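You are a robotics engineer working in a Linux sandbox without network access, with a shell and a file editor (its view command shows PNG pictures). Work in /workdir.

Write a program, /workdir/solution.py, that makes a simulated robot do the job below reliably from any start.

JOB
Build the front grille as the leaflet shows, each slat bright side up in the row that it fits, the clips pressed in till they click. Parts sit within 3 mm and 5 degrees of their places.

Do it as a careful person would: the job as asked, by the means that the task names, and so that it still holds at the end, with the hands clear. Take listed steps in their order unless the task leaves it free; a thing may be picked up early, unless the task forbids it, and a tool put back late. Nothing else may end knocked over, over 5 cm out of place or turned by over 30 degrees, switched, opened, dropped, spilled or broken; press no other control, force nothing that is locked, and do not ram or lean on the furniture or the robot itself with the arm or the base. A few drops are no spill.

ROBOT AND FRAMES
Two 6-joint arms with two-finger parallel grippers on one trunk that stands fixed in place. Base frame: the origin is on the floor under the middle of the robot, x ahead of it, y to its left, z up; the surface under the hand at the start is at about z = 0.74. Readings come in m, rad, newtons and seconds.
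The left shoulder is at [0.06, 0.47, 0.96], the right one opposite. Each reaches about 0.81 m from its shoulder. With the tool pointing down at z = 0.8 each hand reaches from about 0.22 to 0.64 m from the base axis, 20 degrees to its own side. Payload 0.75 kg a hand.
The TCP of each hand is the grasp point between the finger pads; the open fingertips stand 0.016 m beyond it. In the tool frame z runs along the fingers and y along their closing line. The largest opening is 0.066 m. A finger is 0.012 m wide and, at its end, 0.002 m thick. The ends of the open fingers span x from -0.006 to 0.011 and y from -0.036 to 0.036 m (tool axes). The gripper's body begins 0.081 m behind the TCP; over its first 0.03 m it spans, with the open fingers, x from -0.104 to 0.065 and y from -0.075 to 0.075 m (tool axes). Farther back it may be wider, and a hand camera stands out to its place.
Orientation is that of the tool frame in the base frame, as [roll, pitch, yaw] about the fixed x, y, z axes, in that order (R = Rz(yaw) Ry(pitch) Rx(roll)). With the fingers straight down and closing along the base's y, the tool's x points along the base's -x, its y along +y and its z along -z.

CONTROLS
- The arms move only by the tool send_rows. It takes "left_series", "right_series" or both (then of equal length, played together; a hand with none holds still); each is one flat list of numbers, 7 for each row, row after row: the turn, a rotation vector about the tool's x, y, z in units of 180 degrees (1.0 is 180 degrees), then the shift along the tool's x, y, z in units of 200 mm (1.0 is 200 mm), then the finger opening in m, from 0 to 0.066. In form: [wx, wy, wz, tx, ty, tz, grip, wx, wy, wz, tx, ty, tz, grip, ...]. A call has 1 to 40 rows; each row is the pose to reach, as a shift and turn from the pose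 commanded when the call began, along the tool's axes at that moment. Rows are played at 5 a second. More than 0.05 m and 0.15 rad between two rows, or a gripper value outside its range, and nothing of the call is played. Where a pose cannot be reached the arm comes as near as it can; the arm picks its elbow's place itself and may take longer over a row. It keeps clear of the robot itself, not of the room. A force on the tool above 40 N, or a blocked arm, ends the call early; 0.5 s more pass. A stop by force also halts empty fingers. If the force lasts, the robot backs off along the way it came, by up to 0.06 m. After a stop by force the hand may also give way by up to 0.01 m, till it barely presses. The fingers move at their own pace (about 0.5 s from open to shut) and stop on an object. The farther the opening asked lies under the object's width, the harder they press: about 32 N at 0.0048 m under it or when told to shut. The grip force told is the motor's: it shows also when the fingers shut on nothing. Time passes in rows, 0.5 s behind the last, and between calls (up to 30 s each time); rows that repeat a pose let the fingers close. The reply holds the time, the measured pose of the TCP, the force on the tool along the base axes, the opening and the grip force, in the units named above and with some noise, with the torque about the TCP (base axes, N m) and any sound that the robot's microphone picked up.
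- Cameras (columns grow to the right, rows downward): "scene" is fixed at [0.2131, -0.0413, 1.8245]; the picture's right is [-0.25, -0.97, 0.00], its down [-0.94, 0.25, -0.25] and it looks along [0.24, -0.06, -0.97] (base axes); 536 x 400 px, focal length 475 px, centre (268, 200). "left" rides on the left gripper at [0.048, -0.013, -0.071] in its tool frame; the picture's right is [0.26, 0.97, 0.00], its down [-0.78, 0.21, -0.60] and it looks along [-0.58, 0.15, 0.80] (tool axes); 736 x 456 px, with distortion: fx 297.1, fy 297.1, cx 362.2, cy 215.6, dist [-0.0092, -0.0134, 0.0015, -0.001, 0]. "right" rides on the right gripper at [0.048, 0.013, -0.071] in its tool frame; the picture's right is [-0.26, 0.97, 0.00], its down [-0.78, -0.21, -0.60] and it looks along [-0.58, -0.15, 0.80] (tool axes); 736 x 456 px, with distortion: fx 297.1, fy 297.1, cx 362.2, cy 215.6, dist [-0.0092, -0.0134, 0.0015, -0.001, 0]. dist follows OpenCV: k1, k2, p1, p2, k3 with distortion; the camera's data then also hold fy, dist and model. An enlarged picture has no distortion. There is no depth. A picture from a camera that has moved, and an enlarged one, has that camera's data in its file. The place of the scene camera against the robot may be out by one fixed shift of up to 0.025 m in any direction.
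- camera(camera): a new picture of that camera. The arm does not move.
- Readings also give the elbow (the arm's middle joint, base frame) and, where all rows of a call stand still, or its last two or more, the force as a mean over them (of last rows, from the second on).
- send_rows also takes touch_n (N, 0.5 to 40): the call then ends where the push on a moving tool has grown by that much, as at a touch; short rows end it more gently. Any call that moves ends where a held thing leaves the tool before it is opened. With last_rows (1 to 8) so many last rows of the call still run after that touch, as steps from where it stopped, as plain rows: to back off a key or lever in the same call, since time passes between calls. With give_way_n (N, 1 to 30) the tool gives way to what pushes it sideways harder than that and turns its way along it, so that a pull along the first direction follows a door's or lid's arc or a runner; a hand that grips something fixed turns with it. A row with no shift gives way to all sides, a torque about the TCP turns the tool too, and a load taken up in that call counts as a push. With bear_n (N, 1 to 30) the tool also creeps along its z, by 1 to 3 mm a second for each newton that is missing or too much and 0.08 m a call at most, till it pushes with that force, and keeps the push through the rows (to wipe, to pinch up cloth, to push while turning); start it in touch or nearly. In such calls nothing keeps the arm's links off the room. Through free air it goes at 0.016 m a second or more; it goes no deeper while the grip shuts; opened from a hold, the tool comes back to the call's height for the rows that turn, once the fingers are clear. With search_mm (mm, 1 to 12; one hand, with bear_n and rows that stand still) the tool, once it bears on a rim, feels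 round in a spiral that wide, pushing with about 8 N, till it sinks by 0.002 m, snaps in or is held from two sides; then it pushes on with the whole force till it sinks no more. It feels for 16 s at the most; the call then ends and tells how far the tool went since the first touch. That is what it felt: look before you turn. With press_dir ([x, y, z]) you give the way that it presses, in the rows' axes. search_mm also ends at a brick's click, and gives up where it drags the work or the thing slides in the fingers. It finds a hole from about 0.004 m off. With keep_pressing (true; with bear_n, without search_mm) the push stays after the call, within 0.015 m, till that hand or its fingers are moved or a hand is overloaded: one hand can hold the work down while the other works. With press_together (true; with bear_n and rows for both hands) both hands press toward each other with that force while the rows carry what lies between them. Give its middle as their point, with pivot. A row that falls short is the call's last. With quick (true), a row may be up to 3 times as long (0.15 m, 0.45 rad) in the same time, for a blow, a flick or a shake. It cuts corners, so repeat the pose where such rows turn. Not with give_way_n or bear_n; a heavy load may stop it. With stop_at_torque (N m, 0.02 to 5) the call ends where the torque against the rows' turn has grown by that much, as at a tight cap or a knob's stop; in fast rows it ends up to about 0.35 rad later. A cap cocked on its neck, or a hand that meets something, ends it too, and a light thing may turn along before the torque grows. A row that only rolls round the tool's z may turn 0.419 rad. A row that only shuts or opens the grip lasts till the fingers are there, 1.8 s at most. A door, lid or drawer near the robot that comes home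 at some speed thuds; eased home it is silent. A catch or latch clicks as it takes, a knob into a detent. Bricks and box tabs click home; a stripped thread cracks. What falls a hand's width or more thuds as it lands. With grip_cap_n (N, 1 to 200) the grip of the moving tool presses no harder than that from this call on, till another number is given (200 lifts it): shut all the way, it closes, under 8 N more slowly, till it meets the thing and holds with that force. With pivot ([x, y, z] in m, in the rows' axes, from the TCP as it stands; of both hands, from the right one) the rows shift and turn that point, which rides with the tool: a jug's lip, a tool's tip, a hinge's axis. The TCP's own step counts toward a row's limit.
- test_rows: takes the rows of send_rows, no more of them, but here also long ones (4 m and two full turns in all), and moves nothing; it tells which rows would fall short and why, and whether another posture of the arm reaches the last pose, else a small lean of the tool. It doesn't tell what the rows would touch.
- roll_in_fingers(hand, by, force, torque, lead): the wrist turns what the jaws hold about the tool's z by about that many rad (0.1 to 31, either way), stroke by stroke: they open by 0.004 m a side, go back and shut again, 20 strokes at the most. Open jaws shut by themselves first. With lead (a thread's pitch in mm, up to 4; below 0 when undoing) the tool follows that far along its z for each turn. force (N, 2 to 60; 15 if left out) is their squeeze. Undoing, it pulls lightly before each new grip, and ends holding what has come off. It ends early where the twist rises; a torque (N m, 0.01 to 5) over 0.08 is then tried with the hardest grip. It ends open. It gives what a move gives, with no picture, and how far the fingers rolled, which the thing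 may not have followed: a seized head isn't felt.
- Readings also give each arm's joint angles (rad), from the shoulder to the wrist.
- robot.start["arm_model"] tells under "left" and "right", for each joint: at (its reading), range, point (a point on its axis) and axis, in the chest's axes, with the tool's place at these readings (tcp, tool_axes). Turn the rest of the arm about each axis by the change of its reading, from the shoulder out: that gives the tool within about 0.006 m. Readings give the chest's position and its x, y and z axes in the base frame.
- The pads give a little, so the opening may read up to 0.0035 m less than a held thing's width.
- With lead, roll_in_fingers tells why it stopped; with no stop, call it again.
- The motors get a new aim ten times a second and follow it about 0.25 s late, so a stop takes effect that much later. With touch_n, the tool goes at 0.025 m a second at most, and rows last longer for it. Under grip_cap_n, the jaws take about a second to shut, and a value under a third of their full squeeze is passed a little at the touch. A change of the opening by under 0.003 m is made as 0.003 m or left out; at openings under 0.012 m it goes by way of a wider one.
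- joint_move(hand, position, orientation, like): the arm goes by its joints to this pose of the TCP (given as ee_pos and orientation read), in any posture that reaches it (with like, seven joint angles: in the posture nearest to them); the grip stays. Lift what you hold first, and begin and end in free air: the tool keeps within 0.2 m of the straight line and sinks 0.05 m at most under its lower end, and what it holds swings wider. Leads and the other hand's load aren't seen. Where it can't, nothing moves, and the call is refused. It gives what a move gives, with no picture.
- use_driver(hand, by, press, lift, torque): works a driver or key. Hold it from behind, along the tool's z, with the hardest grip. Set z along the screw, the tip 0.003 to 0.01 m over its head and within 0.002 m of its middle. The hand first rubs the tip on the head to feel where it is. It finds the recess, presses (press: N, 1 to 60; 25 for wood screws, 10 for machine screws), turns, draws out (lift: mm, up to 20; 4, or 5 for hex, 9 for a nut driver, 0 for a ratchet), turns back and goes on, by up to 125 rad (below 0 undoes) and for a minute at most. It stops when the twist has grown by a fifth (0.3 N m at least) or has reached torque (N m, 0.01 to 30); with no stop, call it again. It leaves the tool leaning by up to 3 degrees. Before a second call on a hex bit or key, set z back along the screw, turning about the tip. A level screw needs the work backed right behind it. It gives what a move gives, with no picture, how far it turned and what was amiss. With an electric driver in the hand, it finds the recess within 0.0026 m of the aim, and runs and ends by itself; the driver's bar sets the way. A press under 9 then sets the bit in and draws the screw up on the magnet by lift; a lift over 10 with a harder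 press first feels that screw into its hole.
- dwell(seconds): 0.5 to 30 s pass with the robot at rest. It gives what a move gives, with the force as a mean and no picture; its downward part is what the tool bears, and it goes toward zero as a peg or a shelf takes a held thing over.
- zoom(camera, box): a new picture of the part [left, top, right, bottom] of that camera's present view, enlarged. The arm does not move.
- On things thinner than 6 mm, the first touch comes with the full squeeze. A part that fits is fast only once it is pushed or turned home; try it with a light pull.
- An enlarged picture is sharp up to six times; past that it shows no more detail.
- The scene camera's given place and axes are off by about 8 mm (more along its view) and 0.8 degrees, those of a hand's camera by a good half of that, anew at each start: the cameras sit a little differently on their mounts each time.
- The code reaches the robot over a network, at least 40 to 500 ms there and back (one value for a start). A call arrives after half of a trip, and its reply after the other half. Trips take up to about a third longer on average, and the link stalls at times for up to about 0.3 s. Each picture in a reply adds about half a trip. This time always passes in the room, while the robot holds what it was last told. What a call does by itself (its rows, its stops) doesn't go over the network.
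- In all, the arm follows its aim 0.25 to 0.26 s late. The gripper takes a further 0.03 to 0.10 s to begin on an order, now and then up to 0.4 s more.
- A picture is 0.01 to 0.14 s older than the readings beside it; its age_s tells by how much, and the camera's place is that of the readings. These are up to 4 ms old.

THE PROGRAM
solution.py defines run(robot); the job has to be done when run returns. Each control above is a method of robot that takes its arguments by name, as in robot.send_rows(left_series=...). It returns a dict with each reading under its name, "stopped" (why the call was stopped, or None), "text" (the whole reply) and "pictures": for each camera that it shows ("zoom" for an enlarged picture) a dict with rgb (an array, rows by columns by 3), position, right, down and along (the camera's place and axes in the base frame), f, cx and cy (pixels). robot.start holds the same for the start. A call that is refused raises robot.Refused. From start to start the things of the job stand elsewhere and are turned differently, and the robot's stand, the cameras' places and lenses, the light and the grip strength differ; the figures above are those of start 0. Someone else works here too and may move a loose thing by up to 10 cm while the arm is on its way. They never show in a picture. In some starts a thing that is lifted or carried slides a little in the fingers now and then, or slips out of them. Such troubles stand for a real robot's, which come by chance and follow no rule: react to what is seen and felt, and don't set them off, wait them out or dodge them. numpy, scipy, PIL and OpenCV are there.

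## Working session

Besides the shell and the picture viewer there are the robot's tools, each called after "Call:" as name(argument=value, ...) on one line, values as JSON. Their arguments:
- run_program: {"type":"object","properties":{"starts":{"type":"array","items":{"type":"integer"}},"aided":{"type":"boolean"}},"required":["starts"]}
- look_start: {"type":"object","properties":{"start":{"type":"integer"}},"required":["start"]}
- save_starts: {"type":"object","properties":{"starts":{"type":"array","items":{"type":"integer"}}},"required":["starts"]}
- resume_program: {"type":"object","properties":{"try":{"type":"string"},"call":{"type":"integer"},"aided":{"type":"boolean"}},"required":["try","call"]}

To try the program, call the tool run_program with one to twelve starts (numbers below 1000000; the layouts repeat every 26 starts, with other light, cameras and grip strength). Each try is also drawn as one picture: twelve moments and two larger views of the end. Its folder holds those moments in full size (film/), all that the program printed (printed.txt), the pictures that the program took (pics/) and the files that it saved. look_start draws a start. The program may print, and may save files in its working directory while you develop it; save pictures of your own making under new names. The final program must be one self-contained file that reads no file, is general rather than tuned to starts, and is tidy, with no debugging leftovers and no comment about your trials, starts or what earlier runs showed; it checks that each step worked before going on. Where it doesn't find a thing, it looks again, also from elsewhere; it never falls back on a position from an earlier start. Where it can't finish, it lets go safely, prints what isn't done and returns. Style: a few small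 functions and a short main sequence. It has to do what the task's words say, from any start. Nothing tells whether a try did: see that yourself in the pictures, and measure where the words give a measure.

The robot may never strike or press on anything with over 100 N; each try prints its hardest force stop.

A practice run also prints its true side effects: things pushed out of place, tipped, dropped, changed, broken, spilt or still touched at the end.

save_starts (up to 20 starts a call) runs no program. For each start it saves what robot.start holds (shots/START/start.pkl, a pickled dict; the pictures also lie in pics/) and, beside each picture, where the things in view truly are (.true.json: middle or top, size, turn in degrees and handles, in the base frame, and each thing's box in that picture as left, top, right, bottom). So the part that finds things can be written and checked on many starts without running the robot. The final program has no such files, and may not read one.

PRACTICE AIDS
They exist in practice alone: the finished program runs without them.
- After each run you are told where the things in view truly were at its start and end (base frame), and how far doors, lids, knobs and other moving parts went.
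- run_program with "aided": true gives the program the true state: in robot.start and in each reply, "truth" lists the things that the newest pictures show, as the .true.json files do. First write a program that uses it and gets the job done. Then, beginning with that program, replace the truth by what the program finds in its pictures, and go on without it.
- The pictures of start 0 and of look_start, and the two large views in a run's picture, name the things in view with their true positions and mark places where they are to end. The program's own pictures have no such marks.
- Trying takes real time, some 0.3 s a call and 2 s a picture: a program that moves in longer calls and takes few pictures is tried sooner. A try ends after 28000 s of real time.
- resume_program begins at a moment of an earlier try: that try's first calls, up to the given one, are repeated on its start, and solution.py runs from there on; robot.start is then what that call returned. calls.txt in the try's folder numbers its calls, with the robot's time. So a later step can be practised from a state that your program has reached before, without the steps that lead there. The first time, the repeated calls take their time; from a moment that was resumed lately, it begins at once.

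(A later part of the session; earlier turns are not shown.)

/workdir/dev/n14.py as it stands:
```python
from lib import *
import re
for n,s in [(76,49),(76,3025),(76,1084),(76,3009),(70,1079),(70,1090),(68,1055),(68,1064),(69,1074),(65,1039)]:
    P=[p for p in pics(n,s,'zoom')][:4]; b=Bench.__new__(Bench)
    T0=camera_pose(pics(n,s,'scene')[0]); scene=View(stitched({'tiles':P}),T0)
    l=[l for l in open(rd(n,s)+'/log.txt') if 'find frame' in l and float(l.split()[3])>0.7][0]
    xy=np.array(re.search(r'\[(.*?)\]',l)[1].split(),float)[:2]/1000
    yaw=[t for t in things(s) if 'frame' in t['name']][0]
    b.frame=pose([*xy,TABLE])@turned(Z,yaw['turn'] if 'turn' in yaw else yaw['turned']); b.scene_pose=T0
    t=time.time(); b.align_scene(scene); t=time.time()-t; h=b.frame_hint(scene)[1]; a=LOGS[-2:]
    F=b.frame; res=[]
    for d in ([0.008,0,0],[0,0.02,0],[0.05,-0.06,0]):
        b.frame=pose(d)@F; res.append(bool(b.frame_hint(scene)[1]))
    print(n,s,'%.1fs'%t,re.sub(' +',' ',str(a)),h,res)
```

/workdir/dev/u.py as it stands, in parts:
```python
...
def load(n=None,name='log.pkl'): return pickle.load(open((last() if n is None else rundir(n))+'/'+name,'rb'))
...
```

```bash
cd /workdir && python3 -c "
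import json
t=json.load(open('shots/0/pics/000_scene.true.json'))['things']
print(t[0]);print([x['name'] for x in t])"; cat src/f_bench.py
```

```text
{'name': 'grille frame', 'centre': [0.389, -0.15, 0.755], 'size': [0.383, 0.199, 0.029], 'yaw': 94.0, 'tilt': 0, 'foot_top_z': [0.74, 0.769], 'box': [211, 164, 382, 294]}
['grille frame', 'shortest grille slat', 'short grille slat', 'medium grille slat', 'long grille slat', 'longest grille slat', 'grille surround', 'push clip', 'push clip', 'push clip', 'push clip', 'slat rest', 'clip stand']
# ---------------------------------------------------------------- moving about

LIFT = 0.07
DETOURS = [(0, 0), (0.04, 0.01), (0.08, 0.04), (0.14, 0.02), (0.06, 0.1), (0.14, 0.1), (0.2, 0.15), (0.25, 0.12)]
TABLE_TOP = Body([box([-1, -2, 0], [2, 2, TABLE])])
PLATFORM = Body([box([-1, -2, 0], [0.19, 2, 0.9])])
CAMERA_ERROR = [0.01, 0.01, 0.03, 0.01, 0.01, 0.05]
SLAT_GAZES = [pose(-0.055 * X), pose(0.055 * X)]
WIDE_GAZES = [pose(0.04 * Y) @ turned(X, -8), pose(-0.04 * Y) @ turned(X, 8)]
GAP_GAZES = [turned(Y, tilt) for tilt in (-25, 0, 25)]
HAND_BOXES = np.array([[[-20, -76, -98], [20, 76, -70]], [[-40, -30, -200], [32, 30, -88]],
                       [[18, -26, -92], [65, 26, -68]], [[-118, -27, -137], [-38, 27, -92]]]) / 1000


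@lru_cache(maxsize=None)
def hand_body(width):
    return Body(finger_solids(width) + [box(*corners) for corners in HAND_BOXES])


def carried(arm, T):
    """The hand at T and what it holds, each with its pose."""
    return [(hand_body(round(arm.width, 3)), T)] + ([(arm.load.body, T @ inv(arm.grasp.pose))] if arm.load else [])


def gaps(bodies, things):
    return np.array([min(gap(*body, *thing) for body in bodies) for thing in things])


class Bench:
    """Both arms, the cameras, and the things on the table, each a body with its pose."""

    def __init__(self, robot):
        self.robot, self.things = robot, {}
        self.arms = [Arm(robot, side) for side in ("left", "right")]
        self.scene_pose = camera_pose(robot.start["pictures"]["scene"])
        self.frame, self.grille = None, [prism(FRAME_OUTLINE, 0, FRAME_HEIGHT)]
        self.scene = self.earlier = self.stray = self.stand_home = None
        self.holes, self.earlier_clicks = list(HOLES), 0

    def other(self, arm):
        return self.arms[arm is self.arms[0]]

    def clicks(self):
        return sum(arm.clicks for arm in self.arms)

    def obstacles(self):
        return [*self.things.values(), (PLATFORM, np.eye(4))]

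    def walls(self):
        """What a hand in transit has to keep clear of: everything low counts as a raised table."""
        leaflet = [self.things["leaflet"]] if "leaflet" in self.things else []
        return [(TABLE_TOP, pose(0.04 * Z)), (PLATFORM, np.eye(4))] + leaflet

    def travel(self, arm, q):
        """Takes the arm to q, by a higher and nearer way where the straight one is not free."""
        if q is None:
            raise Trouble(f"a pose is out of the {arm.side} arm's reach")
        if arm.lost:
            with contextlib.suppress(self.robot.Refused):
                arm.jump(arm.goal)
        things = self.walls() + carried(self.other(arm), self.other(arm).tool())
        ends = [arm.tool(arm.goal), arm.tool(q)]
        needed = np.min([gaps(carried(arm, T), things) for T in ends], axis=0).clip(max=0.025) - 0.002
        best = -0.012, None
        for rise, back in DETOURS:
            vias = [arm.solve(pose(rise * Z + back * unit((arm.shoulder - T[:3, 3]) * [1, 1, 0])) @ T) for T in ends]
            stops = [arm.goal] + [via for via in vias if via is not None and rise] + [q]
            path = [row for a, b in zip(stops, stops[1:]) for row in arm.swing(a, b)]
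            spare = min((gaps(carried(arm, arm.tool(row)), things) - needed).min() for row in path)
            best = max(best, (spare, path), key=lambda option: option[0])
            if spare >= 0:
                break
        if best[1] is None:
            raise Trouble(f"there is no free way for the {arm.side} arm")
        if not arm.follow(best[1]):
            raise Trouble(f"the {arm.side} arm was stopped: {arm.reply['stopped']}")

    def park(self, *arms):
        for arm in arms:
            if norm(arm.goal - arm.parked) > 0.01:
                self.travel(arm, arm.parked)

    def eye_posture(self, arm, eye, gaze):
        """The posture in which the camera is at eye, whose z axis lies this far off the fingers' way."""
        return arm.solve(eye @ DOWN @ turned(Y, gaze) @ pose(-arm.mount[:3, 3]))

    def is_free(self, arm, q):
        return gaps([(hand_body(OPEN), arm.tool(q))], self.walls()).min() > 0.012

    def look_from(self, arm, q):
        self.park(self.other(arm))
        arm.grip = OPEN
        self.travel(arm, q)
        arm.rest()
        return arm.unfingered(arm.look())

    def look_across(self, T, distance, shifts):
        """Views from above with T's x axis across the picture, one for each shift; the hand leans if it must."""
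        point = T[:3, 3]
        arms = sorted(self.arms, key=lambda arm: norm(arm.shoulder - point))
        for lean, arm in itertools.product(np.arange(0, 0.8, 0.07), arms):
            above = pose(point, lean * unit(np.cross(point - arm.shoulder, Z))) @ pose(turn=yaw_of(T) * Z)
            paths = [[self.eye_posture(arm, above @ shift @ turned(Z, spin) @ pose(distance * Z), 15)
                      for shift in shifts] for spin in (90, -90)]
            paths = [path for path in paths if all(q is not None and self.is_free(arm, q) for q in path)]
            if paths:
                return [self.look_from(arm, q) for q in min(paths, key=lambda path: abs(path[0][5] - arm.goal[5]))]
        LOG('cannot look at', point)
        return []

    def look_around(self, point, count=3):
        """Close views of a point, from directions that differ as much as the arms allow."""
        def cost(option):
            arm, q, way, strain = option
            likeness = sum(max(0, 0.55 - norm(way - other)) for _, _, other, _ in chosen)
            effort = (arm is not chosen[-1][0]) + 0.15 * norm(q - chosen[-1][1]) if chosen else 0
            return strain + 12 * likeness + effort

        options, chosen, grille = [], [], Body(self.grille)
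        for arm, tilt, way, spin, gaze in itertools.product(
                self.arms, (17, 30, 42), range(0, 360, 30), range(0, 360, 45), (15, 33)):
            eye = pose(point) @ turned(Z, way) @ turned(Y, tilt) @ turned(Z, spin) @ pose(0.17 * Z)
            q = self.eye_posture(arm, eye, gaze)
            if q is not None:
                hidden = max(0, 0.006 - grille.distance(apply(inv(self.frame), np.linspace(point, eye[:3, 3], 30))))
                options.append((arm, q, eye[:3, 2], tilt / 20 + gaze / 40 + 5 * max(0, 0.9 - q[2]) + 400 * hidden))
        for _ in range(count):
            chosen += itertools.islice((option for option in sorted(options, key=cost) if self.is_free(*option[:2])), 1)
        LOG('around', *['%s %s %.1f %.2f;' % (a.side[0], w.round(2), s, q[2]) for a, q, w, s in chosen])
        return [self.look_from(arm, q) for arm, q, _, _ in sorted(chosen, key=lambda option: option[0].side)]

    def side_views(self, arm):
        """Enlarged views by the scene camera of the fingers from the side, against the bare table."""
        scene, options = self.scene, []
        points = grid([0.36, -0.6], [0.53, 0.61], TABLE + 0.19, 0.08).reshape(-1, 3)
        around = scene.project(points[:, None] + grid([-0.05] * 2, [0.05] * 2, 0, 0.005).reshape(-1, 3))
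        clutter = np.nan_to_num(scene.sample(blackness(scene), around), nan=1).mean(axis=1)
        for (point, share), spin, side in itertools.product(zip(points, clutter), range(0, 360, 20), (90, -90)):
            q = arm.solve(axes_along(point, scene.T[:3, 3] - point) @ turned(X, spin) @ turned(Z, side))
            if q is not None:
                options.append((10 * share ** 0.5 + 0.4 * norm(q - arm.goal) + 5 * max(0, q[4] - 1.5), q))
        self.park(self.other(arm))
        options.sort(key=lambda option: option[0])
        for _, q in options:
            if norm(q - arm.goal) > 0.6 and self.is_free(arm, q):
                self.travel(arm, q)
                arm.rest()
                size = np.array(scene.light.shape[::-1]) / 2
                middle = np.clip(scene.project(arm.tool()[:3, 3]) / 2, size / 11, size * 10 / 11)
                window = np.r_[middle - size / 12, middle + size / 12].round()
                yield View(self.robot.zoom(camera="scene", box=window.tolist())["pictures"]["zoom"], scene.T)

    def overview(self):
        """The scene camera's whole view, put together from four enlarged quarters."""
        self.park(*self.arms)
        height, width = (size // 2 for size in self.robot.start["pictures"]["scene"]["rgb"].shape[:2])
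        quarters = [self.robot.zoom(camera="scene", box=[x, y, x + width, y + height])["pictures"]["zoom"]
                    for y in (0, height) for x in (0, width)]
        a, b, c, d = (quarter["rgb"] for quarter in quarters)
        return View(dict(quarters[0], rgb=np.vstack([np.hstack([a, b]), np.hstack([c, d])])), self.scene_pose)

    def hand_views(self):
        """The hands' views of the table, one after the other, from its middle outward."""
        for y in sorted(np.arange(-0.6, 0.61, 0.12), key=abs):
            yield from self.look_across(pose([0.48, y, TABLE]), 0.33, [np.eye(4)])

    def survey(self):
        """Takes a new overview; where it shows the bare frame elsewhere, the hands decide where that is."""
        self.scene = self.overview()
        self.earlier = self.earlier or self.scene
        hint, moved = self.frame_hint(self.scene)
        if moved and len(self.grille) == 1:
            self.measure_frame(self.look_across(hint, 0.27, SLAT_GAZES), hint)
        self.note_things(self.scene)

    def sightings(self):
        """The last overview and then, for as long as more are asked for, the hands' views.

        The leaflet is blanked out, and so is the grille, but for what has changed on it since the step began.
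        """
        def blanked(view, keep=False):
            view = view.without(self.frame, self.grille, 1, keep)
            return view.without(self.things["leaflet"][1], [LEAFLET_SOLID], 1) if "leaflet" in self.things else view

        yield blanked(self.scene, changes(self.scene, self.earlier))
        yield from map(blanked, self.hand_views())

    def frame_hint(self, view):
        """The frame's rough pose in an overview, and whether that is clearly not the known one."""
        hint, share = spot_frame(view, self.frame[:2, 3] + [[-0.33], [0.33]], [0.01, 0.01, 0, 0, 0, 0.05])
        LOG('hint', round(share, 2), mm(step_to(self.frame, hint)[[0, 1, 5]]))
        clear = share > max(0.6, fit_frame(self.frame, [view], np.zeros(6), [3])[1] + 0.1)
        return hint, clear and 0.005 < norm(step_to(self.frame, hint) * [1, 1, 0, 0, 0, 0.15]) < 0.2

    def measure_frame(self, views, *hints):
        """Takes the frame's place from the views, and brings each of them into line with it."""
        def fit(T, views):
            return fit_frame(T, views, [0.004, 0.004, 0, 0, 0, 0.02], (9, 4, 3, 3))

        frame, share = max((fit(T, views) for T in (self.frame, *hints)), key=lambda option: option[1])
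        LOG('frame', round(share, 2), mm(step_to(self.frame, frame)[[0, 1, 5]]))
        if share > 0.57:
            self.frame = frame
            for view in views:
                view.T = frame @ inv(fit(frame, [view])[0]) @ view.T

    def measure_stand(self, views):
        if "stand" in self.things:
            body, T = self.things["stand"]
            self.things["stand"] = body, fit_stand(views, T, 9)

    def note_things(self, view):
        """Notes where the larger things stand that a hand may meet."""
        found = {"stand": (spot_stand(view), STAND_SOLIDS),
                 "leaflet": (spot_leaflet(view, self.frame), [LEAFLET_SOLID]),
                 "rest": (spot_rest(view), [prism(bar, 0, 0.012) for bar in REST_BARS])}
        LOG('things', np.round([v[0][0] for v in found.values()], 2))
        self.things = {name: (Body(solids), T) for name, ((score, T), solids) in found.items() if score > 0.15}

    def find_frame(self, views):
        """Takes the frame's place from the first of the views that shows it clearly, else from the best."""
        found = []
        for view in views:
            found.append(spot_frame(view, AREA, CAMERA_ERROR))
            LOG('find frame', round(found[-1][1], 2), mm(found[-1][0][:3, 3]))
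            if found[-1][1] > 0.85:
                break
        seen, share = max(found, key=lambda option: option[1])
        if share < 0.55:
            raise Trouble("the frame is nowhere to be seen")
        self.frame = pose([*seen[:2, 3], TABLE], yaw_of(seen) * Z)

    def align_scene(self, scene):
        """Corrects the scene camera's pose so that it sees the frame in its known place."""
        guesses = [pose(shift) @ self.frame for shift in grid([-0.045] * 2, [0.05] * 2, 0, 0.015).reshape(-1, 3)]
        seen, share = max((fit_frame(T, [scene], CAMERA_ERROR) for T in guesses), key=lambda option: option[1])
        LOG('tie', round(share, 2), mm(step_to(seen, self.frame)))
        if share > 0.5:
            scene.T = self.scene_pose = self.frame @ inv(seen) @ scene.T

    def set_up(self, trust_scene):
        """Ties the scene camera and both arms to the frame; tells whether that worked."""
        for arm in self.arms:
            arm.jump(arm.parks[0])
        scene = self.overview()
        self.find_frame(itertools.chain([scene] if trust_scene else [], self.hand_views()))
        self.align_scene(scene)
        self.note_things(scene)
        views = []
        for arm in self.arms:
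            views.append(watch_honeycomb(self, arm, self.frame))
            self.park(arm)
        scene = self.overview()
        self.note_things(scene)
        if self.frame_hint(scene)[1] or min(map(len, views)) < 7:
            return False
        if not all(calibrate(arm, seen, self.frame) for arm, seen in zip(self.arms, views)):
            return False
        for arm in self.arms:
            find_fingers(self, arm)
        SAVE(self)
        return True
```

```bash
cd /workdir && cat src/i_job.py; cd dev; sed -i "s/yaw\['turn'\] if 'turn' in yaw else yaw\['turned'\]/yaw['yaw']/" n14.py; python3 n14.py
```

```text
# ---------------------------------------------------------------- the job

TRIES = 10
DECK = 0.024
TAPS = np.insert([[0, 0], [0, 0], *circle(0.0022, 5), *circle(0.004, 7)], 2, 0, axis=1)
GRILLE = Body([prism(FRAME_OUTLINE, 0, FRAME_HEIGHT), prism(SURROUND_OUTER, 0, 0.036)])
EASY, FAR = 8.5, 0.69
HEADS = [prism(circle(0.009) + hole, DECK, 0.051) for hole in HOLES]
ROWS = 0.054 - 0.027 * np.arange(5)
OPEN_GRILLE = Body([prism(FRAME_OUTLINE, 0, FLOOR)] + [prism(rail, 0, 0.036) for rail in RAILS]
                   + [box([-0.14, y - 0.005, 0], [0.14, y + 0.005, DECK - 0.002]) for y in ROWS])


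def move_part(bench, part, T, things, targets, chance):
    """Takes the part at T to whichever target is the easiest; returns that target's index."""
    def puts(arms, held=None):
        return [put for target in targets for put in holds(arms, part, target, fixed + things[:1], [0.009], held=held)]

    fixed = bench.obstacles()
    takes = [take._replace(cost=2.5 * take.cost + chance()) for take in takes_of(bench.arms, part, T, fixed + things)]
    if not takes:
        raise Trouble("the part lies where no hand can take it")
    ends = puts(bench.arms)
    take = (plan(bench, part, takes, ends) or sorted(takes, key=lambda take: take.cost))[0]
    arm = pick(bench, part, T, eased(part, T, take, fixed + things) if part.is_clip else take)
    taps = iter(TAPS)
    for _ in TAPS:
        if part.is_clip:
            inspect_clip(bench, arm)
        chain = plan(bench, part, [Hold(arm, arm.grasp, arm.tool(), None, 0)], ends + puts([arm], arm.grasp))
        if not chain:
            break
        if len(chain) > 2:
            arm = hand_over(bench, arm, chain[1])
            continue
        insert(bench, arm, pose(next(taps)) @ chain[1].tool)
        if not arm.load:
            return np.argmin([norm((target - chain[1].tool)[:3, 3]) for target in targets])
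    raise Trouble("the part does not get into its place")


def slat_guesses(bench, length):
    for view in bench.sightings():
        score, surround = spot_surround(bench.scene)
        view = view.without(surround, SURROUND_SOLIDS, 6) if score > 0.45 else view
        yield from (T for T, _ in sorted(spot_slats(view), key=lambda slat: abs(slat[1] - length)))


def look_at_bar(bench, guess, again=True):
    """Views centred on the bar at the guess, and the poses of that bar and of those beside it."""
    views = bench.look_across(guess, 0.25, SLAT_GAZES)
    if not views:
        return [], []
    bars = spot_slats(views[0].without(bench.frame, bench.grille, 1), guess[:2, 3] + [[-0.25], [0.25]])
    aside = [(abs(apply(inv(guess), T[:3, 3])[1]), T) for T, _ in bars]
    bar = next((T for distance, T in aside if distance < 0.015), guess)
    if again and norm((bar - guess)[:2, 3]) > 0.02:
        return look_at_bar(bench, bar, False)
    return views, [bar] + [T for distance, T in aside if distance < 0.06 and T is not bar]


def find_slat(bench, length):
    """The pose and length of the slat of this length, and the other slats near it."""
    for guess in slat_guesses(bench, length):
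        views, bars = look_at_bar(bench, guess)
        slats = [measure_slat(views, T) or (raised(T, -0.004), 0.3) for T in bars]
        for T, found in slats:
            if found == length:
                return T, length, [(slat_part(other).body, S) for S, other in slats if norm((S - T)[:3, 3]) > 0.008]
    raise Trouble("the slat is nowhere to be seen")


def slat_seat(bench, row):
    return bench.frame @ pose([0, ROWS[row], 0.016])


def fit_slat(bench, chance, row):
    """Sets the slat into its row; one of another length that lies there is taken out instead."""
    bench.survey()
    T, length, neighbours = bench.stray or find_slat(bench, SLAT_LENGTHS[row])
    floor = Body([prism(FRAME_OUTLINE, 0, 0.008)]), bench.frame
    seats = [slat_seat(bench, row)] if length == SLAT_LENGTHS[row] else []
    move_part(bench, slat_part(length), T, [floor] + neighbours, seats, chance)


def slat_sits(bench, row):
    """Whether the right slat lies in this row, bright side up and with both ends down."""
    views = bench.look_across(slat_seat(bench, row), 0.27, SLAT_GAZES)
    bench.measure_frame(views)
    seat, ends = slat_seat(bench, row), np.outer([-0.15, 0.15], X) + 0.007 * Z
    T, length = measure_slat(views, raised(seat, 0.012)) or (None, None)
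    LOG('SEATED', length and mm(step_to(np.eye(4), inv(seat) @ T)))
    bench.stray = length and (T, length, [])
    return length == SLAT_LENGTHS[row] and norm(apply(T, ends) - apply(seat, ends), axis=1).max() < 0.006


def measure_surround(bench, guess, on_frame):
    """The surround's pose near the guess; None if it is not there."""
    def off_surround(view):
        return -view.light if on_frame else view.warmth

    def fit(shift):
        spread = [0.01, 0.01, 0.004, 0.02, 0.02, 0.05]
        return fit_outline(pose(shift) @ guess, views, surround_edges, off_surround, spread, (14, 6, 3, 3))

    views = bench.look_across(guess, 0.27, WIDE_GAZES)
    for shifts in ([0 * Z], grid([-0.028] * 2, [0.03] * 2, 0, 0.014).reshape(-1, 3)) if views else ():
        T, share = max(map(fit, shifts), key=lambda option: option[1])
        LOG('surround', round(share, 2), mm(step_to(guess, T)))
        if share > 0.6:
            return T


def find_surround(bench):
    if bench.stray is not None:
        return bench.stray
    for view in bench.sightings():
        score, guess = spot_surround(view)
        T = measure_surround(bench, guess, False) if score > 0.3 else None
        if T is not None:
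            return T
    raise Trouble("the surround is nowhere to be seen")


def fit_surround(bench, chance):
    bench.survey()
    T = find_surround(bench)
    deck = Body([prism(FRAME_OUTLINE, 0, DECK)]), bench.frame
    move_part(bench, surround_part(), T, [deck], [raised(bench.frame, DECK)], chance)


def surround_sits(bench):
    """Whether the surround lies flat on the deck; if so, the frame's place is taken from it."""
    T, bench.stray = measure_surround(bench, raised(bench.frame, DECK), True), None
    if T is None:
        T = measure_surround(bench, raised(bench.frame_hint(bench.overview())[0], DECK), True)
    if T is None:
        return False
    heights = apply(T, prism(SURROUND_OUTER, 0, 0))[:, 2] - TABLE - DECK
    LOG('SEATED', mm(heights[:4]))
    if -0.007 < heights.min() and heights.max() < 0.0035:
        bench.frame = pose([*T[:2, 3], TABLE], yaw_of(T) * Z)
        bench.grille[1:] = [prism(SURROUND_OUTER, 0, 0.04), *HEADS]
        return True
    if heights.mean() > 0:
        bench.stray = T
    return False


def off_grille(bench, T):
    """How far the head of the clip at T is from the grille, seen from above."""
    return GRILLE.distance(apply(inv(bench.frame), [apply(T, 0.005 * Z) * [1, 1, 0] + TABLE * Z]))


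def around_clip(bench, T, clips):
    fallen = off_grille(bench, T) < 0.001
    return [(OPEN_GRILLE if fallen else GRILLE, bench.frame)] + [(clip_part().body, S) for S in clips if S is not T]


def hardness(bench, T, clips, shift=0 * Z):
    """The cost of the easiest take of the clip at T, were it shifted along with the stand."""
    things = [(body, pose(shift * (name == "stand")) @ S) for name, (body, S) in bench.things.items()]
    takes = takes_of(bench.arms, clip_part(), pose(shift) @ T, things + around_clip(bench, T, clips))
    return min((take.cost for take in takes), default=40)


def clips_on_table(bench, view, visited, chance):
    """The clips at the view's dark spots, each with its hardness, till an easy one turns up."""
    found = []
    for place, _ in sorted(spot_clips(view), key=lambda spot: 6 * (spot[0][0] < 0.33) + 4 * spot[1] + chance()):
        if any(norm(place - other) < 0.025 for other in visited):
            continue
        visited.append(place)
        views = bench.look_around(np.r_[place[:2], TABLE + 0.015])
        clips = views and measure_clips([view.without(bench.frame, bench.grille, 1) for view in views], place)
        clips = [T for T in clips if off_grille(bench, T) > 0.004]
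        if clips:
            bench.measure_stand(views)
        found += [(hardness(bench, T, clips), T) for T in clips if all(norm((T - S)[:3, 3]) > 0.008 for _, S in found)]
        LOG('hardness', [round(float(cost), 1) for cost, _ in found])
        if any(cost < EASY for cost, _ in found):
            break
    return found


def clips_on_grille(bench):
    """A clip that has fallen on the grille, if one is seen; it counts as an easy one."""
    def masked(views, T=bench.frame, solids=HEADS):
        return [view.without(T, solids, 3) for view in views]

    wide = masked([bench.scene] + bench.look_across(bench.frame, 0.27, WIDE_GAZES))
    for _ in range(3):
        score, place = max((spot_fallen_clip(view, bench.frame) for view in wide), key=lambda spot: spot[0])
        LOG('blot', round(score, 2), mm(apply(inv(bench.frame), place)[:2]))
        near = pose(place, yaw_of(bench.frame) * Z)
        close = masked(bench.look_across(near, 0.19, GAP_GAZES)) if score > 0.5 else []
        T = measure_fallen_clip(close, place) if close else None
        if T is not None:
            return [(0, T)]
        wide = masked(wide, near, [box([-0.015] * 3, [0.015] * 3)])
    return []


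def find_clips(bench, chance):
    """Some loose clips, the easiest first, and whether that one is easy."""
    visited = []
    for count, view in enumerate(bench.sightings()):
        found = clips_on_table(bench, view, visited, chance) or count == 0 and clips_on_grille(bench)
        if found:
            found.sort(key=lambda clip: clip[0] + chance() / 3)
            return [T for _, T in found], found[0][0] < EASY
    raise Trouble("no clip is to be seen")


def stand_hold(bench, shift):
    """The best hold on a post by which the stand can be slid that far; None if there is none."""
    part, (body, T) = stand_part(), bench.things["stand"]
    things = [thing for thing in bench.obstacles() if thing[0] is not body] + [(GRILLE, bench.frame)]
    starts, ends = (holds(bench.arms, part, S, things, [0.012]) for S in (T, pose(shift) @ T))
    pairs = [(a.cost + b.cost, a) for a in starts for b in ends if a.arm is b.arm and a.grasp is b.grasp]
    return min(pairs, key=lambda pair: pair[0], default=(0, None))[1]


def helpful_shift(bench, clips):
    """The free shift of the stand that makes the clips on it easiest to take; None if none helps."""
    (stand, T), clip = bench.things["stand"], clip_part().body
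    riders = [S for S in clips if gap(clip, S, stand, T) < 0.006]
    things = [thing for thing in bench.obstacles() if thing[0] is not stand] + [(GRILLE, bench.frame)]
    things += [(clip, S) for S in clips if gap(clip, S, stand, T) >= 0.006]
    options = [(sum(hardness(bench, S, []) for S in riders) - 2, None)]
    for shift in map(np.array, itertools.product((0, -0.03, -0.06), (-0.18, -0.1, 0.1, 0.18), [0])):
        way = [(stand, pose(share * shift) @ T) for share in (0.25, 0.5, 0.75, 1)]
        if riders and gaps(way, things).min() > 0.012:
            options.append((sum(hardness(bench, S, [], shift) for S in riders) + 10 * norm(shift), shift))
    options.sort(key=lambda option: option[0])
    LOG('shifts', *['%.1f %s' % (cost, shift if shift is None else mm(shift[:2])) for cost, shift in options[:4]], [round(float(o[0]) + 2, 1) for o in options if o[1] is None])
    return next(shift for _, shift in options if shift is None or stand_hold(bench, shift))


def slide_stand(bench, shift):
    take = stand_hold(bench, shift)
    if take is None:
        raise Trouble("the stand is out of reach")
    drag(bench, stand_part(), bench.things["stand"][1], take, pose(shift) @ take.tool, FIRM)


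def return_stand(bench, _):
    slide_stand(bench, -stand_offset(bench))


def stand_is_home(bench):
    return norm(stand_offset(bench)) < 0.02


def stand_offset(bench):
    """How far the stand is from where it stood before it was drawn near."""
    bench.survey()
    if "stand" not in bench.things:
        raise Trouble("the stand is not to be seen")
    bench.measure_stand(bench.look_around(bench.things["stand"][1][:3, 3] + 0.02 * Z, 2))
    return bench.things["stand"][1][:3, 3] - bench.stand_home


def inward(arm, T):
    """The level way from T to the arm's shoulder."""
    return (apply(arm.base, arm.shoulder) - T[:3, 3]) * [1, 1, 0]


def nearer(take, T, things):
    """The hand's pose with the clip at T drawn toward the shoulder by a free way; None if there is none."""
    arm, way, hand = take.arm, unit(inward(take.arm, T)), hand_body(take.opening)
    needed = gaps([(hand, take.tool)], things).clip(0.002, 0.007) - 0.001
    for length, swerve in itertools.product((0.08, 0.05), (0, 20, -20, 40, -40)):
        step = length * np.r_[apply(turned(Z, swerve), way), 2.5 * np.cross(way, Z)]
        clips = [stepped(raised(T, 0.006), share * step) for share in (0.1, 0.3, 0.5, 0.75, 1)]
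        tools = [S @ inv(T) @ take.tool for S in clips]
        bodies = [(clip_part().body, S) for S in clips] + [(hand, tool) for tool in tools]
        if all(arm.solve(tool, LEEWAY / 2) is not None for tool in tools) and (gaps(bodies, things) > needed).all():
            return tools[-1]


def draw_near(bench, T, things, chance):
    """Draws a clip at the end of the arms' reach nearer, lest it slip out of it; tells whether that was tried."""
    if min(norm(inward(arm, T)) for arm in bench.arms) > FAR:
        takes = sorted(takes_of(bench.arms, clip_part(), T, things), key=lambda take: take.cost + chance() / 3)
        for take in takes[:3]:
            take = eased(clip_part(), T, take, things)
            end = nearer(take, T, things)
            LOG('near', take.arm.side, mm(norm(inward(take.arm, T))), mm(apply(take.grasp.pose, TIP)), round(take.cost, 1), take.opening, end if end is None else mm(step_to(take.tool, end)[:3]))
            if end is not None:
                drag(bench, clip_part(), T, take, end, GENTLE)
                return True
    return False


def clip_seat(bench, hole, height):
    return bench.frame @ pose([*hole, DECK + SURROUND_HEIGHT + height])


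def fit_clip(bench, chance):
    """Sets a clip into one of the open holes, or first draws it or its stand near."""
    if not surround_sits(bench) and len(bench.holes) == len(HOLES):
        return fit_surround(bench, chance)
    bench.survey()
    clips, easy = find_clips(bench, chance)
    if not easy and "stand" in bench.things and bench.stand_home is None:
        shift = helpful_shift(bench, clips)
        if shift is not None:
            bench.stand_home = bench.things["stand"][1][:3, 3]
            return slide_stand(bench, shift)
    things, seats = around_clip(bench, clips[0], clips), [clip_seat(bench, hole, 0.004) for hole in bench.holes]
    if not draw_near(bench, clips[0], things + bench.obstacles(), chance):
        index = move_part(bench, clip_part(), clips[0], things, seats, chance)
        bench.holes.insert(0, bench.holes.pop(index))


def has_clip(bench, hole):
    """Whether a clip's dark head covers the hole."""
    def light(view, points):
        return view.sample(view.light, view.project(apply(seat, np.insert(points, 2, 0, axis=1)))[None])

    seat, head, rail = clip_seat(bench, hole, 0.002), circle(0.0065), circle(0.004) - [0.028 * np.sign(hole[0]), 0]
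    views = bench.look_across(seat, 0.2, [np.eye(4)])
    LOG('head', [round(float(np.percentile(light(view, head), 70) / np.median(light(view, rail))), 2) for view in views])
    return any(np.percentile(light(view, head), 70) < 0.7 * np.median(light(view, rail)) for view in views)


def clip_sits(bench):
    """Whether a clip stands in one of the open holes; if so, it is pressed till there is one more click."""
    for _ in range(4):
        surround_sits(bench)
        hole = next((hole for hole in bench.holes if has_clip(bench, hole)), None)
        if hole is None:
            return False
        if bench.clicks() == bench.earlier_clicks:
            press(bench, clip_seat(bench, hole, 0.0022))
        if bench.clicks() > bench.earlier_clicks:
            break
    else:
        print("Not done: a clip stands in its hole but has not clicked")
    bench.holes.remove(hole)
    return True


# ---------------------------------------------------------------- the main sequence

def tried(bench, action, *arguments):
    """The action's result; None if it ran into trouble, was refused, or had too little in view for a fit."""
    try:
        return action(bench, *arguments)
    except (Trouble, bench.robot.Refused, ValueError, IndexError, cv2.error) as trouble:
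        LOG('TROUBLE', trouble, '' if isinstance(trouble, Trouble) else 'Error ' + __import__('traceback').format_exc())
        print("Setback:", trouble)


def free_hand(bench, arm):
    """Raises the hand if it is low, and lays down what it still holds."""
    arm.rest()
    if arm.tool()[2, 3] < TABLE + 0.06:
        arm.slide(raised(arm.tool(), 0.05), 0.008)
    if arm.load and arm.width > SHUT:
        set_down(bench, arm)
    arm.load = None


def attempt(bench, work, check):
    """Repeats a step, with more and more chance in its plan, till it is seen to be done."""
    rng = np.random.default_rng(0)
    bench.earlier, bench.stray, bench.earlier_clicks = None, None, bench.clicks()
    for count in range(TRIES):
        LOG('=====', NAME(bench, work), count)
        if not any(arm.load for arm in bench.arms):
            tried(bench, work, partial(rng.uniform, 0, 3 * count))
        for arm in bench.arms:
            tried(bench, free_hand, arm)
        if not any(arm.load for arm in bench.arms) and tried(bench, check):
            return True
    return False


def steps():
    """Each step's name, its work and its check, in the leaflet's order."""
    slats = [(f"slat {row + 1}", partial(fit_slat, row=row), partial(slat_sits, row=row)) for row in range(5)]
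    clips = [(f"clip {count + 1}", fit_clip, clip_sits) for count in range(4)]
    return [*slats, ("the surround", fit_surround, surround_sits), *clips]


def run(robot):
    left = steps()
    for trust_scene in (True, False, True):
        bench = Bench(robot)
        if tried(bench, Bench.set_up, trust_scene):
            while left and attempt(bench, *left[0][1:]):
                left.pop(0)
            break
    for name, _, _ in left:
        print("Not done:", name)
    if bench.stand_home is not None and not attempt(bench, return_stand, stand_is_home):
        print("Not done: putting the clip stand back")
    tried(bench, Bench.park, *bench.arms)
76 49 2.0s ['tie 0.88 [ 5.5 19.2 6. -2.8 -16. 15.9]', 'hint 0.88 [0. 0. 0.]'] False [True, False, True]
76 3025 2.1s ['tie 0.77 [-3.9 3.1 -2.4 7.6 -8.2 5.5]', 'hint 0.77 [ 0. -0. 0.]'] False [True, True, True]
76 1084 2.6s ['tie 0.98 [-12.8 -12.4 6.8 2.9 -1.4 2. ]', 'hint 0.98 [-0. 0. 0.]'] False [True, True, True]
76 3009 1.8s ['tie 1.0 [-18.5 21.1 -22.6 7.9 6.1 -2.6]', 'hint 1.0 [0. 0. 0.]'] False [True, True, True]
70 1079 1.6s ['tie 1.0 [ 0. -0. -3.4 -9.4 2.8 -3.4]', 'hint 1.0 [0. 0. 0.]'] False [True, True, True]
70 1090 1.7s ['tie 1.0 [ -0. 0. 7. -10.4 2. 4.5]', 'hint 1.0 [-0. -0. 0.]'] False [True, True, True]
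68 1055 1.5s ['tie 1.0 [ -0. -0. -12.8 -1. 11. -4.4]', 'hint 1.0 [ 0. -0. 0.]'] False [True, True, True]
68 1064 1.7s ['tie 0.98 [ -0. 0. 10.4 -21.4 0.2 2.6]', 'hint 0.98 [ 0. -0. 0.]'] False [True, True, True]
69 1074 2.0s ['tie 0.98 [ 0. -0. -6.1 2.4 9.3 -1.3]', 'hint 0.98 [ 0. -0. 0.1]'] False [True, True, True]
65 1039 1.8s ['tie 0.72 [ 0.5 0.9 -6.2 -0.1 2.6 7.3]', 'hint 0.72 [ 0. 0. -0.1]'] False [True, True, True]
```

```bash
cd /workdir && cat src/e_parts.py
```

```text
# ---------------------------------------------------------------- finding things

SLAT_LENGTHS = [0.330, 0.318, 0.306, 0.294, 0.282]
SURROUND_OUTER = np.array([[186, 95], [-186, 95], [-145, -95], [145, -95]]) / 1000
SURROUND_INNER = np.array([[155, 75], [-155, 75], [-123, -75], [123, -75]]) / 1000
SURROUND_HEIGHT = 0.015
RAILS = [np.r_[SURROUND_OUTER[[k - 1, k]], SURROUND_INNER[[k, k - 1]]] for k in range(4)]
SURROUND_SOLIDS = [prism(rail, 0, SURROUND_HEIGHT) for rail in RAILS]
HOLES = [[0.1517, 0.085], [-0.1517, 0.085], [0.1143, -0.085], [-0.1143, -0.085]]
CLIP_SOLIDS = [prism(circle(0.0087), 0, 0.0098), prism(circle(0.0031, 8), -0.026, 0)]
POSTS = 0.055 * np.outer([-1.5, -0.5, 0.5, 1.5], X)
STAND_SOLIDS = [prism(rectangle(0.103, 0.024), 0, 0.003),
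                *(prism(rectangle(0.0083, 0.0083), 0, 0.034) + post for post in POSTS)]
REST_BARS = [rectangle(0.007, 0.095) + [x, 0] for x in (-0.085, 0.085)]
LEAFLET_SOLID = np.array([[x, y, z] for x, z in ((0, 0), (0.193, 0), (0.085, 0.275)) for y in (-0.21, 0.21)])


def spot(view, image, height, cell, polygons, yaws, area=AREA):
    """The score and the pose on the table of the best match for a shape at this height."""
    score, T = next(best_matches(view, image, area, TABLE + height, cell, polygons, yaws, 0.012))
    return score, raised(T, -height)


def off_frame(view):
    """Low on the dark frame, and no higher on anything else than on the table."""
    image = view.warmth + view.light / 2
    return np.minimum(image, usual(view, image))


def fit_frame(T, views, spread, reaches=(14, 6, 3, 3)):
    return fit_outline(T, views, frame_edges, off_frame, spread, reaches)


def spot_frame(view, area, spread):
    """The pose of the dark blot that is most like the frame, and the share of its outline that is borne out."""
    blots = best_matches(view, narrow(view, greyness(view), 0.3), area, TABLE + FRAME_HEIGHT / 2, 0.004,
                         [FRAME_OUTLINE], range(0, 360, 3), 0.012)
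    inside, fits = grid([-0.12, -0.05], [0.12, 0.05], FLOOR, 0.004), []
    for (score, guess), spin in itertools.product(itertools.islice(blots, 4), (0, 180)):
        guess = raised(guess, -FRAME_HEIGHT / 2) @ turned(Z, spin)
        T, share = fit_frame(guess, [view], spread)
        dark = np.nan_to_num(view.sample(blackness(view), view.project(apply(T, inside)))).mean()
        fits.append((score * dark * share ** 2, T, share))
    return max(fits, key=lambda fit: fit[0])[1:]


def fit_stand(views, T, reach):
    return fit_outline(T, views, lambda view, T: silhouette(view, T, STAND_SOLIDS), lambda view: -view.warmth,
                       [0.003, 0.003, 0, 0, 0, 0.03], (reach, 3, 2), 0.002)[0]


def spot_stand(view):
    image = np.clip(4 * yellowness(view) - 1.6, 0, 1)
    score, T = spot(view, image, 0.005, 0.002, [STAND_SOLIDS[0][:4, :2]], range(0, 180, 3))
    return score, fit_stand([view], T, 5)


def spot_rest(view):
    image = np.clip(np.nan_to_num(view.warmth) / usual(view, view.warmth) - 1, 0, 0.3) / 0.3
    return spot(view, image * (yellowness(view) < 0.55), 0.012, 0.002, REST_BARS, range(0, 180, 3))


def spot_leaflet(view, frame):
    """The leaflet's front edge beyond the frame, with table before it and paper behind it."""
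    pale = np.clip(1.6 - 2 * yellowness(view) / usual(view, yellowness(view)), 0, 1)
    image, options = pale - narrow(view, pale, 0.05), []
    for yaw in range(-40, 41, 2):
        spots = apply(pose([0.72, 0, TABLE]) @ turned(Z, yaw), grid([-0.3, -0.7], [0.3, 0.7], 0, 0.004))
        strips = cv2.blur(np.nan_to_num(view.sample(image, view.project(spots))), (5, 105))
        rise = np.roll(strips, -3, axis=1) - np.roll(strips, 3, axis=1)
        score = (rise - spots[..., 0] + 0.7) * (abs(spots[..., :2] - [0.74, frame[1, 3]]) < [0.12, 0.25]).all(axis=2)
        options.append((score.max(), pose(spots.reshape(-1, 3)[score.argmax()]) @ turned(Z, yaw)))
    return max(options, key=lambda option: option[0])


def spot_surround(view):
    return spot(view, narrow(view, greyness(view), 0.07), SURROUND_HEIGHT, 0.004, RAILS, range(0, 360, 3))


def spot_slats(view, area=AREA):
    """Rough poses and lengths of the grey bars in a view."""
    image, steps, found = narrow(view, greyness(view), 0.05), np.arange(-0.25, 0.25, 0.001), []
    for score, T in best_matches(view, image, area, TABLE + 0.024, 0.002, [rectangle(0.13, 0.004)],
                                 np.arange(0, 180, 1.5), min(0.02, 0.012 / view.T[2, 2] ** 2)):
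        if score < 0.3:
            return found
        lines = apply(T, np.outer(steps, X) + 0.003 * np.outer([-1, 0, 1], Y)[:, None])
        bare = steps[~(view.sample(image, view.project(lines)).max(axis=0) > 0.5)]
        start, end = bare[bare < 0].max(initial=-1), bare[bare >= 0].min(initial=1)
        if 0.2 < end - start < 0.4:
            found.append((T @ pose((start + end) / 2 * X), end - start))


def spot_clips(view):
    """Rough places of small black things: those that stand free, then those next to what is blanked out."""
    for blank in (1, 0):
        image = narrow(view, np.nan_to_num(blackness(view), nan=blank), 0.04) * np.isfinite(view.light)
        matches = best_matches(view, image, AREA, TABLE + 0.02, 0.002, [circle(0.007)], [0], 0.014)
        for score, T in itertools.islice(matches, 6):
            if score > 0.45 and T[0, 3] > 0.24:
                yield T[:3, 3], not blank


def spot_fallen_clip(view, frame):
    """The score and place of the best clip-coloured blot on the grille, long stripes aside."""
    spots = grid([-0.163, -0.093], [0.163, 0.093], 0.028, 0.001)
    spots[..., 0] *= 1 + 1.5 * spots[..., 1]
    top = np.nan_to_num(view.sample(duskiness(view), view.project(apply(frame, spots))))
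    top -= np.maximum(*(cv2.morphologyEx(top, cv2.MORPH_OPEN, np.ones(line)) for line in ((1, 45), (45, 1))))
    scores = cv2.blur(top, (13, 13))
    return scores.max(), apply(frame, spots.reshape(-1, 3)[scores.argmax()])


def end_choices(views, T, width):
    """For each height, where the top of a bar along T's x axis may end, and how well that stands out in the views."""
    def mean(x, y, long, wide):
        blurred = cv2.blur(colour, (round(long / cell) | 1, round(wide / cell) | 1))
        return np.roll(blurred, (-round(y / cell), -round(x / cell)), (0, 1))

    cell, beside = 0.0004, width / 2 + 0.0012
    for height in np.arange(-0.018, 0.0201, 0.001):
        spots, scores = apply(T, grid([0.1, -0.018], [0.2, 0.018], height, cell)), []
        for view in views:
            colour = view.sample(view.colour, view.project(spots))
            hidden, colour = np.uint8(np.isnan(colour[..., 0])), np.nan_to_num(colour)
            inside = mean(-0.007, 0, 0.01, width - 0.001)
            left, right = (norm(inside - mean(-0.007, side * beside, 0.01, 0.002), axis=2) for side in (1, -1))
            edge = norm(mean(-0.0008, 0, 0.0012, width - 0.002) - mean(0.0008, 0, 0.0012, width - 0.002), axis=2)
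            scores.append(np.where(cv2.dilate(hidden, np.ones((5, 9))), -9, (left * right * edge ** 2) ** (1 / 8)))
        total, spots = np.mean(scores, axis=0)[26:-26, 32:-8], spots[26:-26, 32:-8]
        yield total.max(), spots.reshape(-1, 3)[total.argmax()]


def bar_ends(views, T, width):
    """The scores and places of both ends of the bar's top; in doubt, the bar lies level."""
    pairs = itertools.product(*(end_choices(views, T @ turned(Z, way), width) for way in (180, 0)))
    (a, start), (b, end) = max(pairs, key=lambda pair: pair[0][0] + pair[1][0] - 12 * abs(pair[0][1] - pair[1][1])[2])
    return np.array([a, b]), start, end


def measure_slat(views, T):
    """The pose and the nominal length of the slat whose top is near T; None if the views show none."""
    def shine(across):
        line = apply(T, np.outer(np.linspace(-0.1, 0.1, 20), X) + across * Y)[None]
        return np.nanmedian([view.sample(view.light, view.project(line)) / usual(view, view.light) for view in views])

    for view in views:
        view.colour = np.dstack([0.4 * view.light, view.warmth])
    (scores, start, end), wide = bar_ends(views, T, 0.01), bar_ends(views, T, 0.016)
    T, roll, depth = axes_along((start + end) / 2, end - start), 0, 0.007
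    LOG('shine', round(shine(0), 2), np.round([*scores, *wide[0]], 1))
    if shine(0) < 0.4:
        roll, depth = 180, 0.008
        if wide[0].sum() > scores.sum() - 0.5 or T[2, 3] < TABLE + 0.0135:  # on its side
            scores, start, end = wide
            T, depth = axes_along((start + end) / 2, end - start), 0.005
            roll = 90 * np.sign(shine(-0.006) - shine(0.006))
    misses = np.abs(np.array(SLAT_LENGTHS) - 0.003 - norm(end - start))
    LOG('slat', mm(norm(end - start)), roll, mm(T[2, 3] - TABLE), mm(T[2, 0]))
    if misses.min() < 0.005 and scores.min() > 3.3:
        return T @ pose(-depth * Z) @ turned(X, roll), SLAT_LENGTHS[misses.argmin()]


def surround_edges(*_):
    outer, inner = (np.insert(rim, 2, SURROUND_HEIGHT, axis=1) for rim in (SURROUND_OUTER[::-1], SURROUND_INNER))
    return np.r_[outer, inner], np.r_[np.roll(outer, -1, axis=0), np.roll(inner, -1, axis=0)]


def clip_edges(view, T):
    return silhouette(view, T, [CLIP_SOLIDS[0], CLIP_SOLIDS[1] * [1, 1, 0.8] - 0.005 * Z])


def redness(view):
    return view.rgb[..., 0]


def log_redness(view):
    """Shows an edge in the shade as clearly as one in the light."""
    return 80 * np.log(redness(view) + 15)


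def spots_around(point, reach, heights):
    return np.vstack([grid(point[:2] - reach, point[:2] + reach, TABLE + height, 0.0015) for height in heights])


def measure_clips(views, near):
    """The poses of the clips around a point, the nearest first."""
    def black(points, radius):
        shades, seen = [], 0
        for view in views:
            size, pixels = 1 + int(2 * radius * view.f / norm(view.T[:3, 3] - near)), view.project(points)
            shades.append(view.sample(cv2.blur(np.nan_to_num(blackness(view), nan=0.8), (size, size)), pixels))
            seen += np.isfinite(view.sample(view.light, pixels))
        shades = np.nan_to_num(shades)
        return (shades.min(axis=0) + shades.mean(axis=0)) / 2 * (seen >= 2)

    def fit(guess, outline, tilt):
        spread = [0.003, 0.003, 0.003, tilt, tilt, 0]
        return fit_outline(guess @ pose(-0.005 * Z), views, outline, log_redness, spread, (8, 4, 3, 3), 0.0015)

    spots = spots_around(near, 0.045, np.arange(0.006, 0.044, 0.002))
    scores, clips = black(spots, 0.007), []
    while scores.max() > 0.6:
        head = spots.reshape(-1, 3)[scores.argmax()]
        if head[2] > TABLE + 0.028:
            T, share = fit(pose(head), lambda view, T: silhouette(view, T, CLIP_SOLIDS[:1]), 0)
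            if abs(T[2, 3] - TABLE - 0.0335) < 0.003:
                T[2, 3] = TABLE + 0.0365
        else:
            lying = [pose(head) @ turned(Z, yaw) @ turned(Y, 80) for yaw in range(0, 360, 5)]
            shanks = np.array([apply(T, np.outer(np.linspace(-0.029, -0.009, 9), Z)) for T in lying])
            shades = black(shanks, 0.002).mean(axis=1)
            peaks = np.argsort(-shades * (shades == maximum_filter1d(shades, 5, mode="wrap")))[:3]
            options = [fit(lying[k], clip_edges, 0.15) for k in peaks] + [fit(pose(head) @ DOWN, clip_edges, 0.03)]
            T, share = max(options, key=lambda option: option[1])
        LOG('clip', round(scores.max(), 2), round(share, 2), mm(T[:3, 3] - [0, 0, TABLE]), T[:3, 2].round(2))
        if share > 0.28 and share + scores.max() > 1.22 and apply(T, CLIP_SOLIDS[0])[:, 2].min() > TABLE - 0.004:
            clips.append(axes_along(T[:3, 3], -T[:3, 2]) @ turned(Y, -90) if abs(T[2, 2]) < 0.9 else T)
        scores[norm(spots[..., :2] - head[:2], axis=-1) < 0.016] = 0
    return sorted(clips, key=lambda T: norm(T[:2, 3] - near[:2]))


def measure_fallen_clip(views, near):
    """The pose, at any tilt, of a clip on the grille near a point; None if the views show none."""
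    def cover(T):
        total = 0
        for view, image in zip(views, images):
            mask = np.zeros(image.shape, np.uint8)
            for solid in CLIP_SOLIDS:
                cv2.fillConvexPoly(mask, cv2.convexHull(np.int32(16 * view.project(apply(T, solid)))), 1, shift=4)
            total += image[mask > 0].sum() * (norm(view.T[:3, 3] - near) / view.f) ** 2
        return total / len(views) / 0.0003 - 30 * max(0, TABLE + 0.005 - apply(T, -0.026 * Z)[2])

    def at(step):
        return rough @ pose(0.003 * step[:3], [*0.2 * step[3:], 0])

    images = [np.nan_to_num(duskiness(view)) for view in views]
    images = [image - cv2.blur(image, (61, 61)) - 0.2 for image in images]
    spots = spots_around(near, 0.025, np.arange(0.01, 0.052, 0.0015))
    shades = [view.sample(cv2.blur(image, (25, 25)), view.project(spots)) for view, image in zip(views, images)]
    head = pose(spots.reshape(-1, 3)[np.nan_to_num(shades).sum(axis=0).argmax()])
    rough = max((head @ turned(Z, yaw) @ turned(Y, tilt) @ pose(-0.005 * Z)
                 for tilt in range(10, 180, 15) for yaw in range(0, 360, 10)), key=cover)
    T = at(minimize(lambda step: -cover(at(step)), np.zeros(5), method="Nelder-Mead",
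                    options={"initial_simplex": np.eye(6, 5), "xatol": 0.03, "fatol": 0.002}).x)
    LOG('fallen', round(cover(T), 2), mm(T[:3, 3] - [0, 0, TABLE]), T[:3, 2].round(2))
    if cover(T) < 0.2:
        return None
    if T[2, 2] > 0 and apply(T, 0.005 * Z)[2] < TABLE + 0.0235:  # between the slats, where only its top is lit
        T[2, 2:] = 0.22, TABLE + FLOOR + 0.0083
    return axes_along(T[:3, 3], -T[:3, 2]) @ turned(Y, -90)


def measure_held(view, tool, held):
    """Where a clip lies in the fingers, from a side view; None if the view does not show it."""
    def match(image, polygons, cell, yaws):
        return next(best_matches(view, image, np.array([[-0.06] * 2, [0.06] * 2]), 0, cell, polygons, yaws, 0.002))

    low, high = np.percentile(redness(view), (3, 70))
    dark, side = np.clip(1 - 2 * (redness(view) - low) / (high - low), -0.5, 0.5), turned(X, 90)
    view.T = inv(tool @ side) @ view.T
    clear, fingers = match(dark, [FINGER_SIDE], 0.0002, np.arange(-3, 3.1, 0.5))
    view.T = inv(fingers) @ view.T
    dark[np.isnan(view.without(inv(side), finger_solids(0.01), 2).light)] = 0
    head = side @ pose(apply(inv(side) @ held, 0.005 * Z) * [1, 1, 0])
    shapes = [apply(inv(head) @ held, solid)[:, :2] for solid in CLIP_SOLIDS]
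    shapes = [shape[ConvexHull(shape).vertices] for shape in shapes]
    rough = np.degrees(yaw_of(match(dark, shapes, 0.0006, range(0, 360, 4))[1]))
    score, seen = match(dark, shapes, 0.0002, rough + np.arange(-4, 4.1, 0.5))
    LOG('held', round(clear, 2), round(score, 2), mm(step_to(inv(side) @ head, seen)[:2]), round(np.degrees(yaw_of(seen))), mm(fingers[:2, 3]))
    if clear > 0.55 and score > 0.35 and norm(apply(side, seen[:3, 3]) - TIP) < 0.03:
        return side @ seen @ inv(head) @ held
```

```bash
cd /workdir && cat dev/lg.sh; grep -n "=====" runs/070_start1080/log.txt | tail -20
```

```text
#!/bin/bash
# lg.sh run start [pattern of lines to drop] [from call] [to call]
grep -v '^ \|^$' /workdir/runs/$(printf %03d $1)_start$2/log.txt | awk -v a=${4:-0} -v b=${5:-99999} '$1>=a && $1<=b' | grep -Ev " (${3:-zzz})" | tr -s ' ' | sed 's/\[ /[/g; s/ \]/]/g' | cut -c1-230
9:89 ===== slat 1 0
28:140 ===== slat 2 0
49:196 ===== slat 3 0
68:247 ===== slat 4 0
85:298 ===== slat 5 0
102:349 ===== the surround 0
116:393 ===== clip 1 0
141:473 ===== clip 2 0
173:569 ===== clip 3 0
193:623 ===== clip 3 1
220:710 ===== clip 4 0
240:770 ===== clip 4 1
267:844 ===== clip 4 2
303:1023 ===== clip 4 3
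333:1174 ===== clip 4 4
384:1367 ===== clip 4 5
407:1430 ===== clip 4 6
435:1522 ===== the stand 0
```

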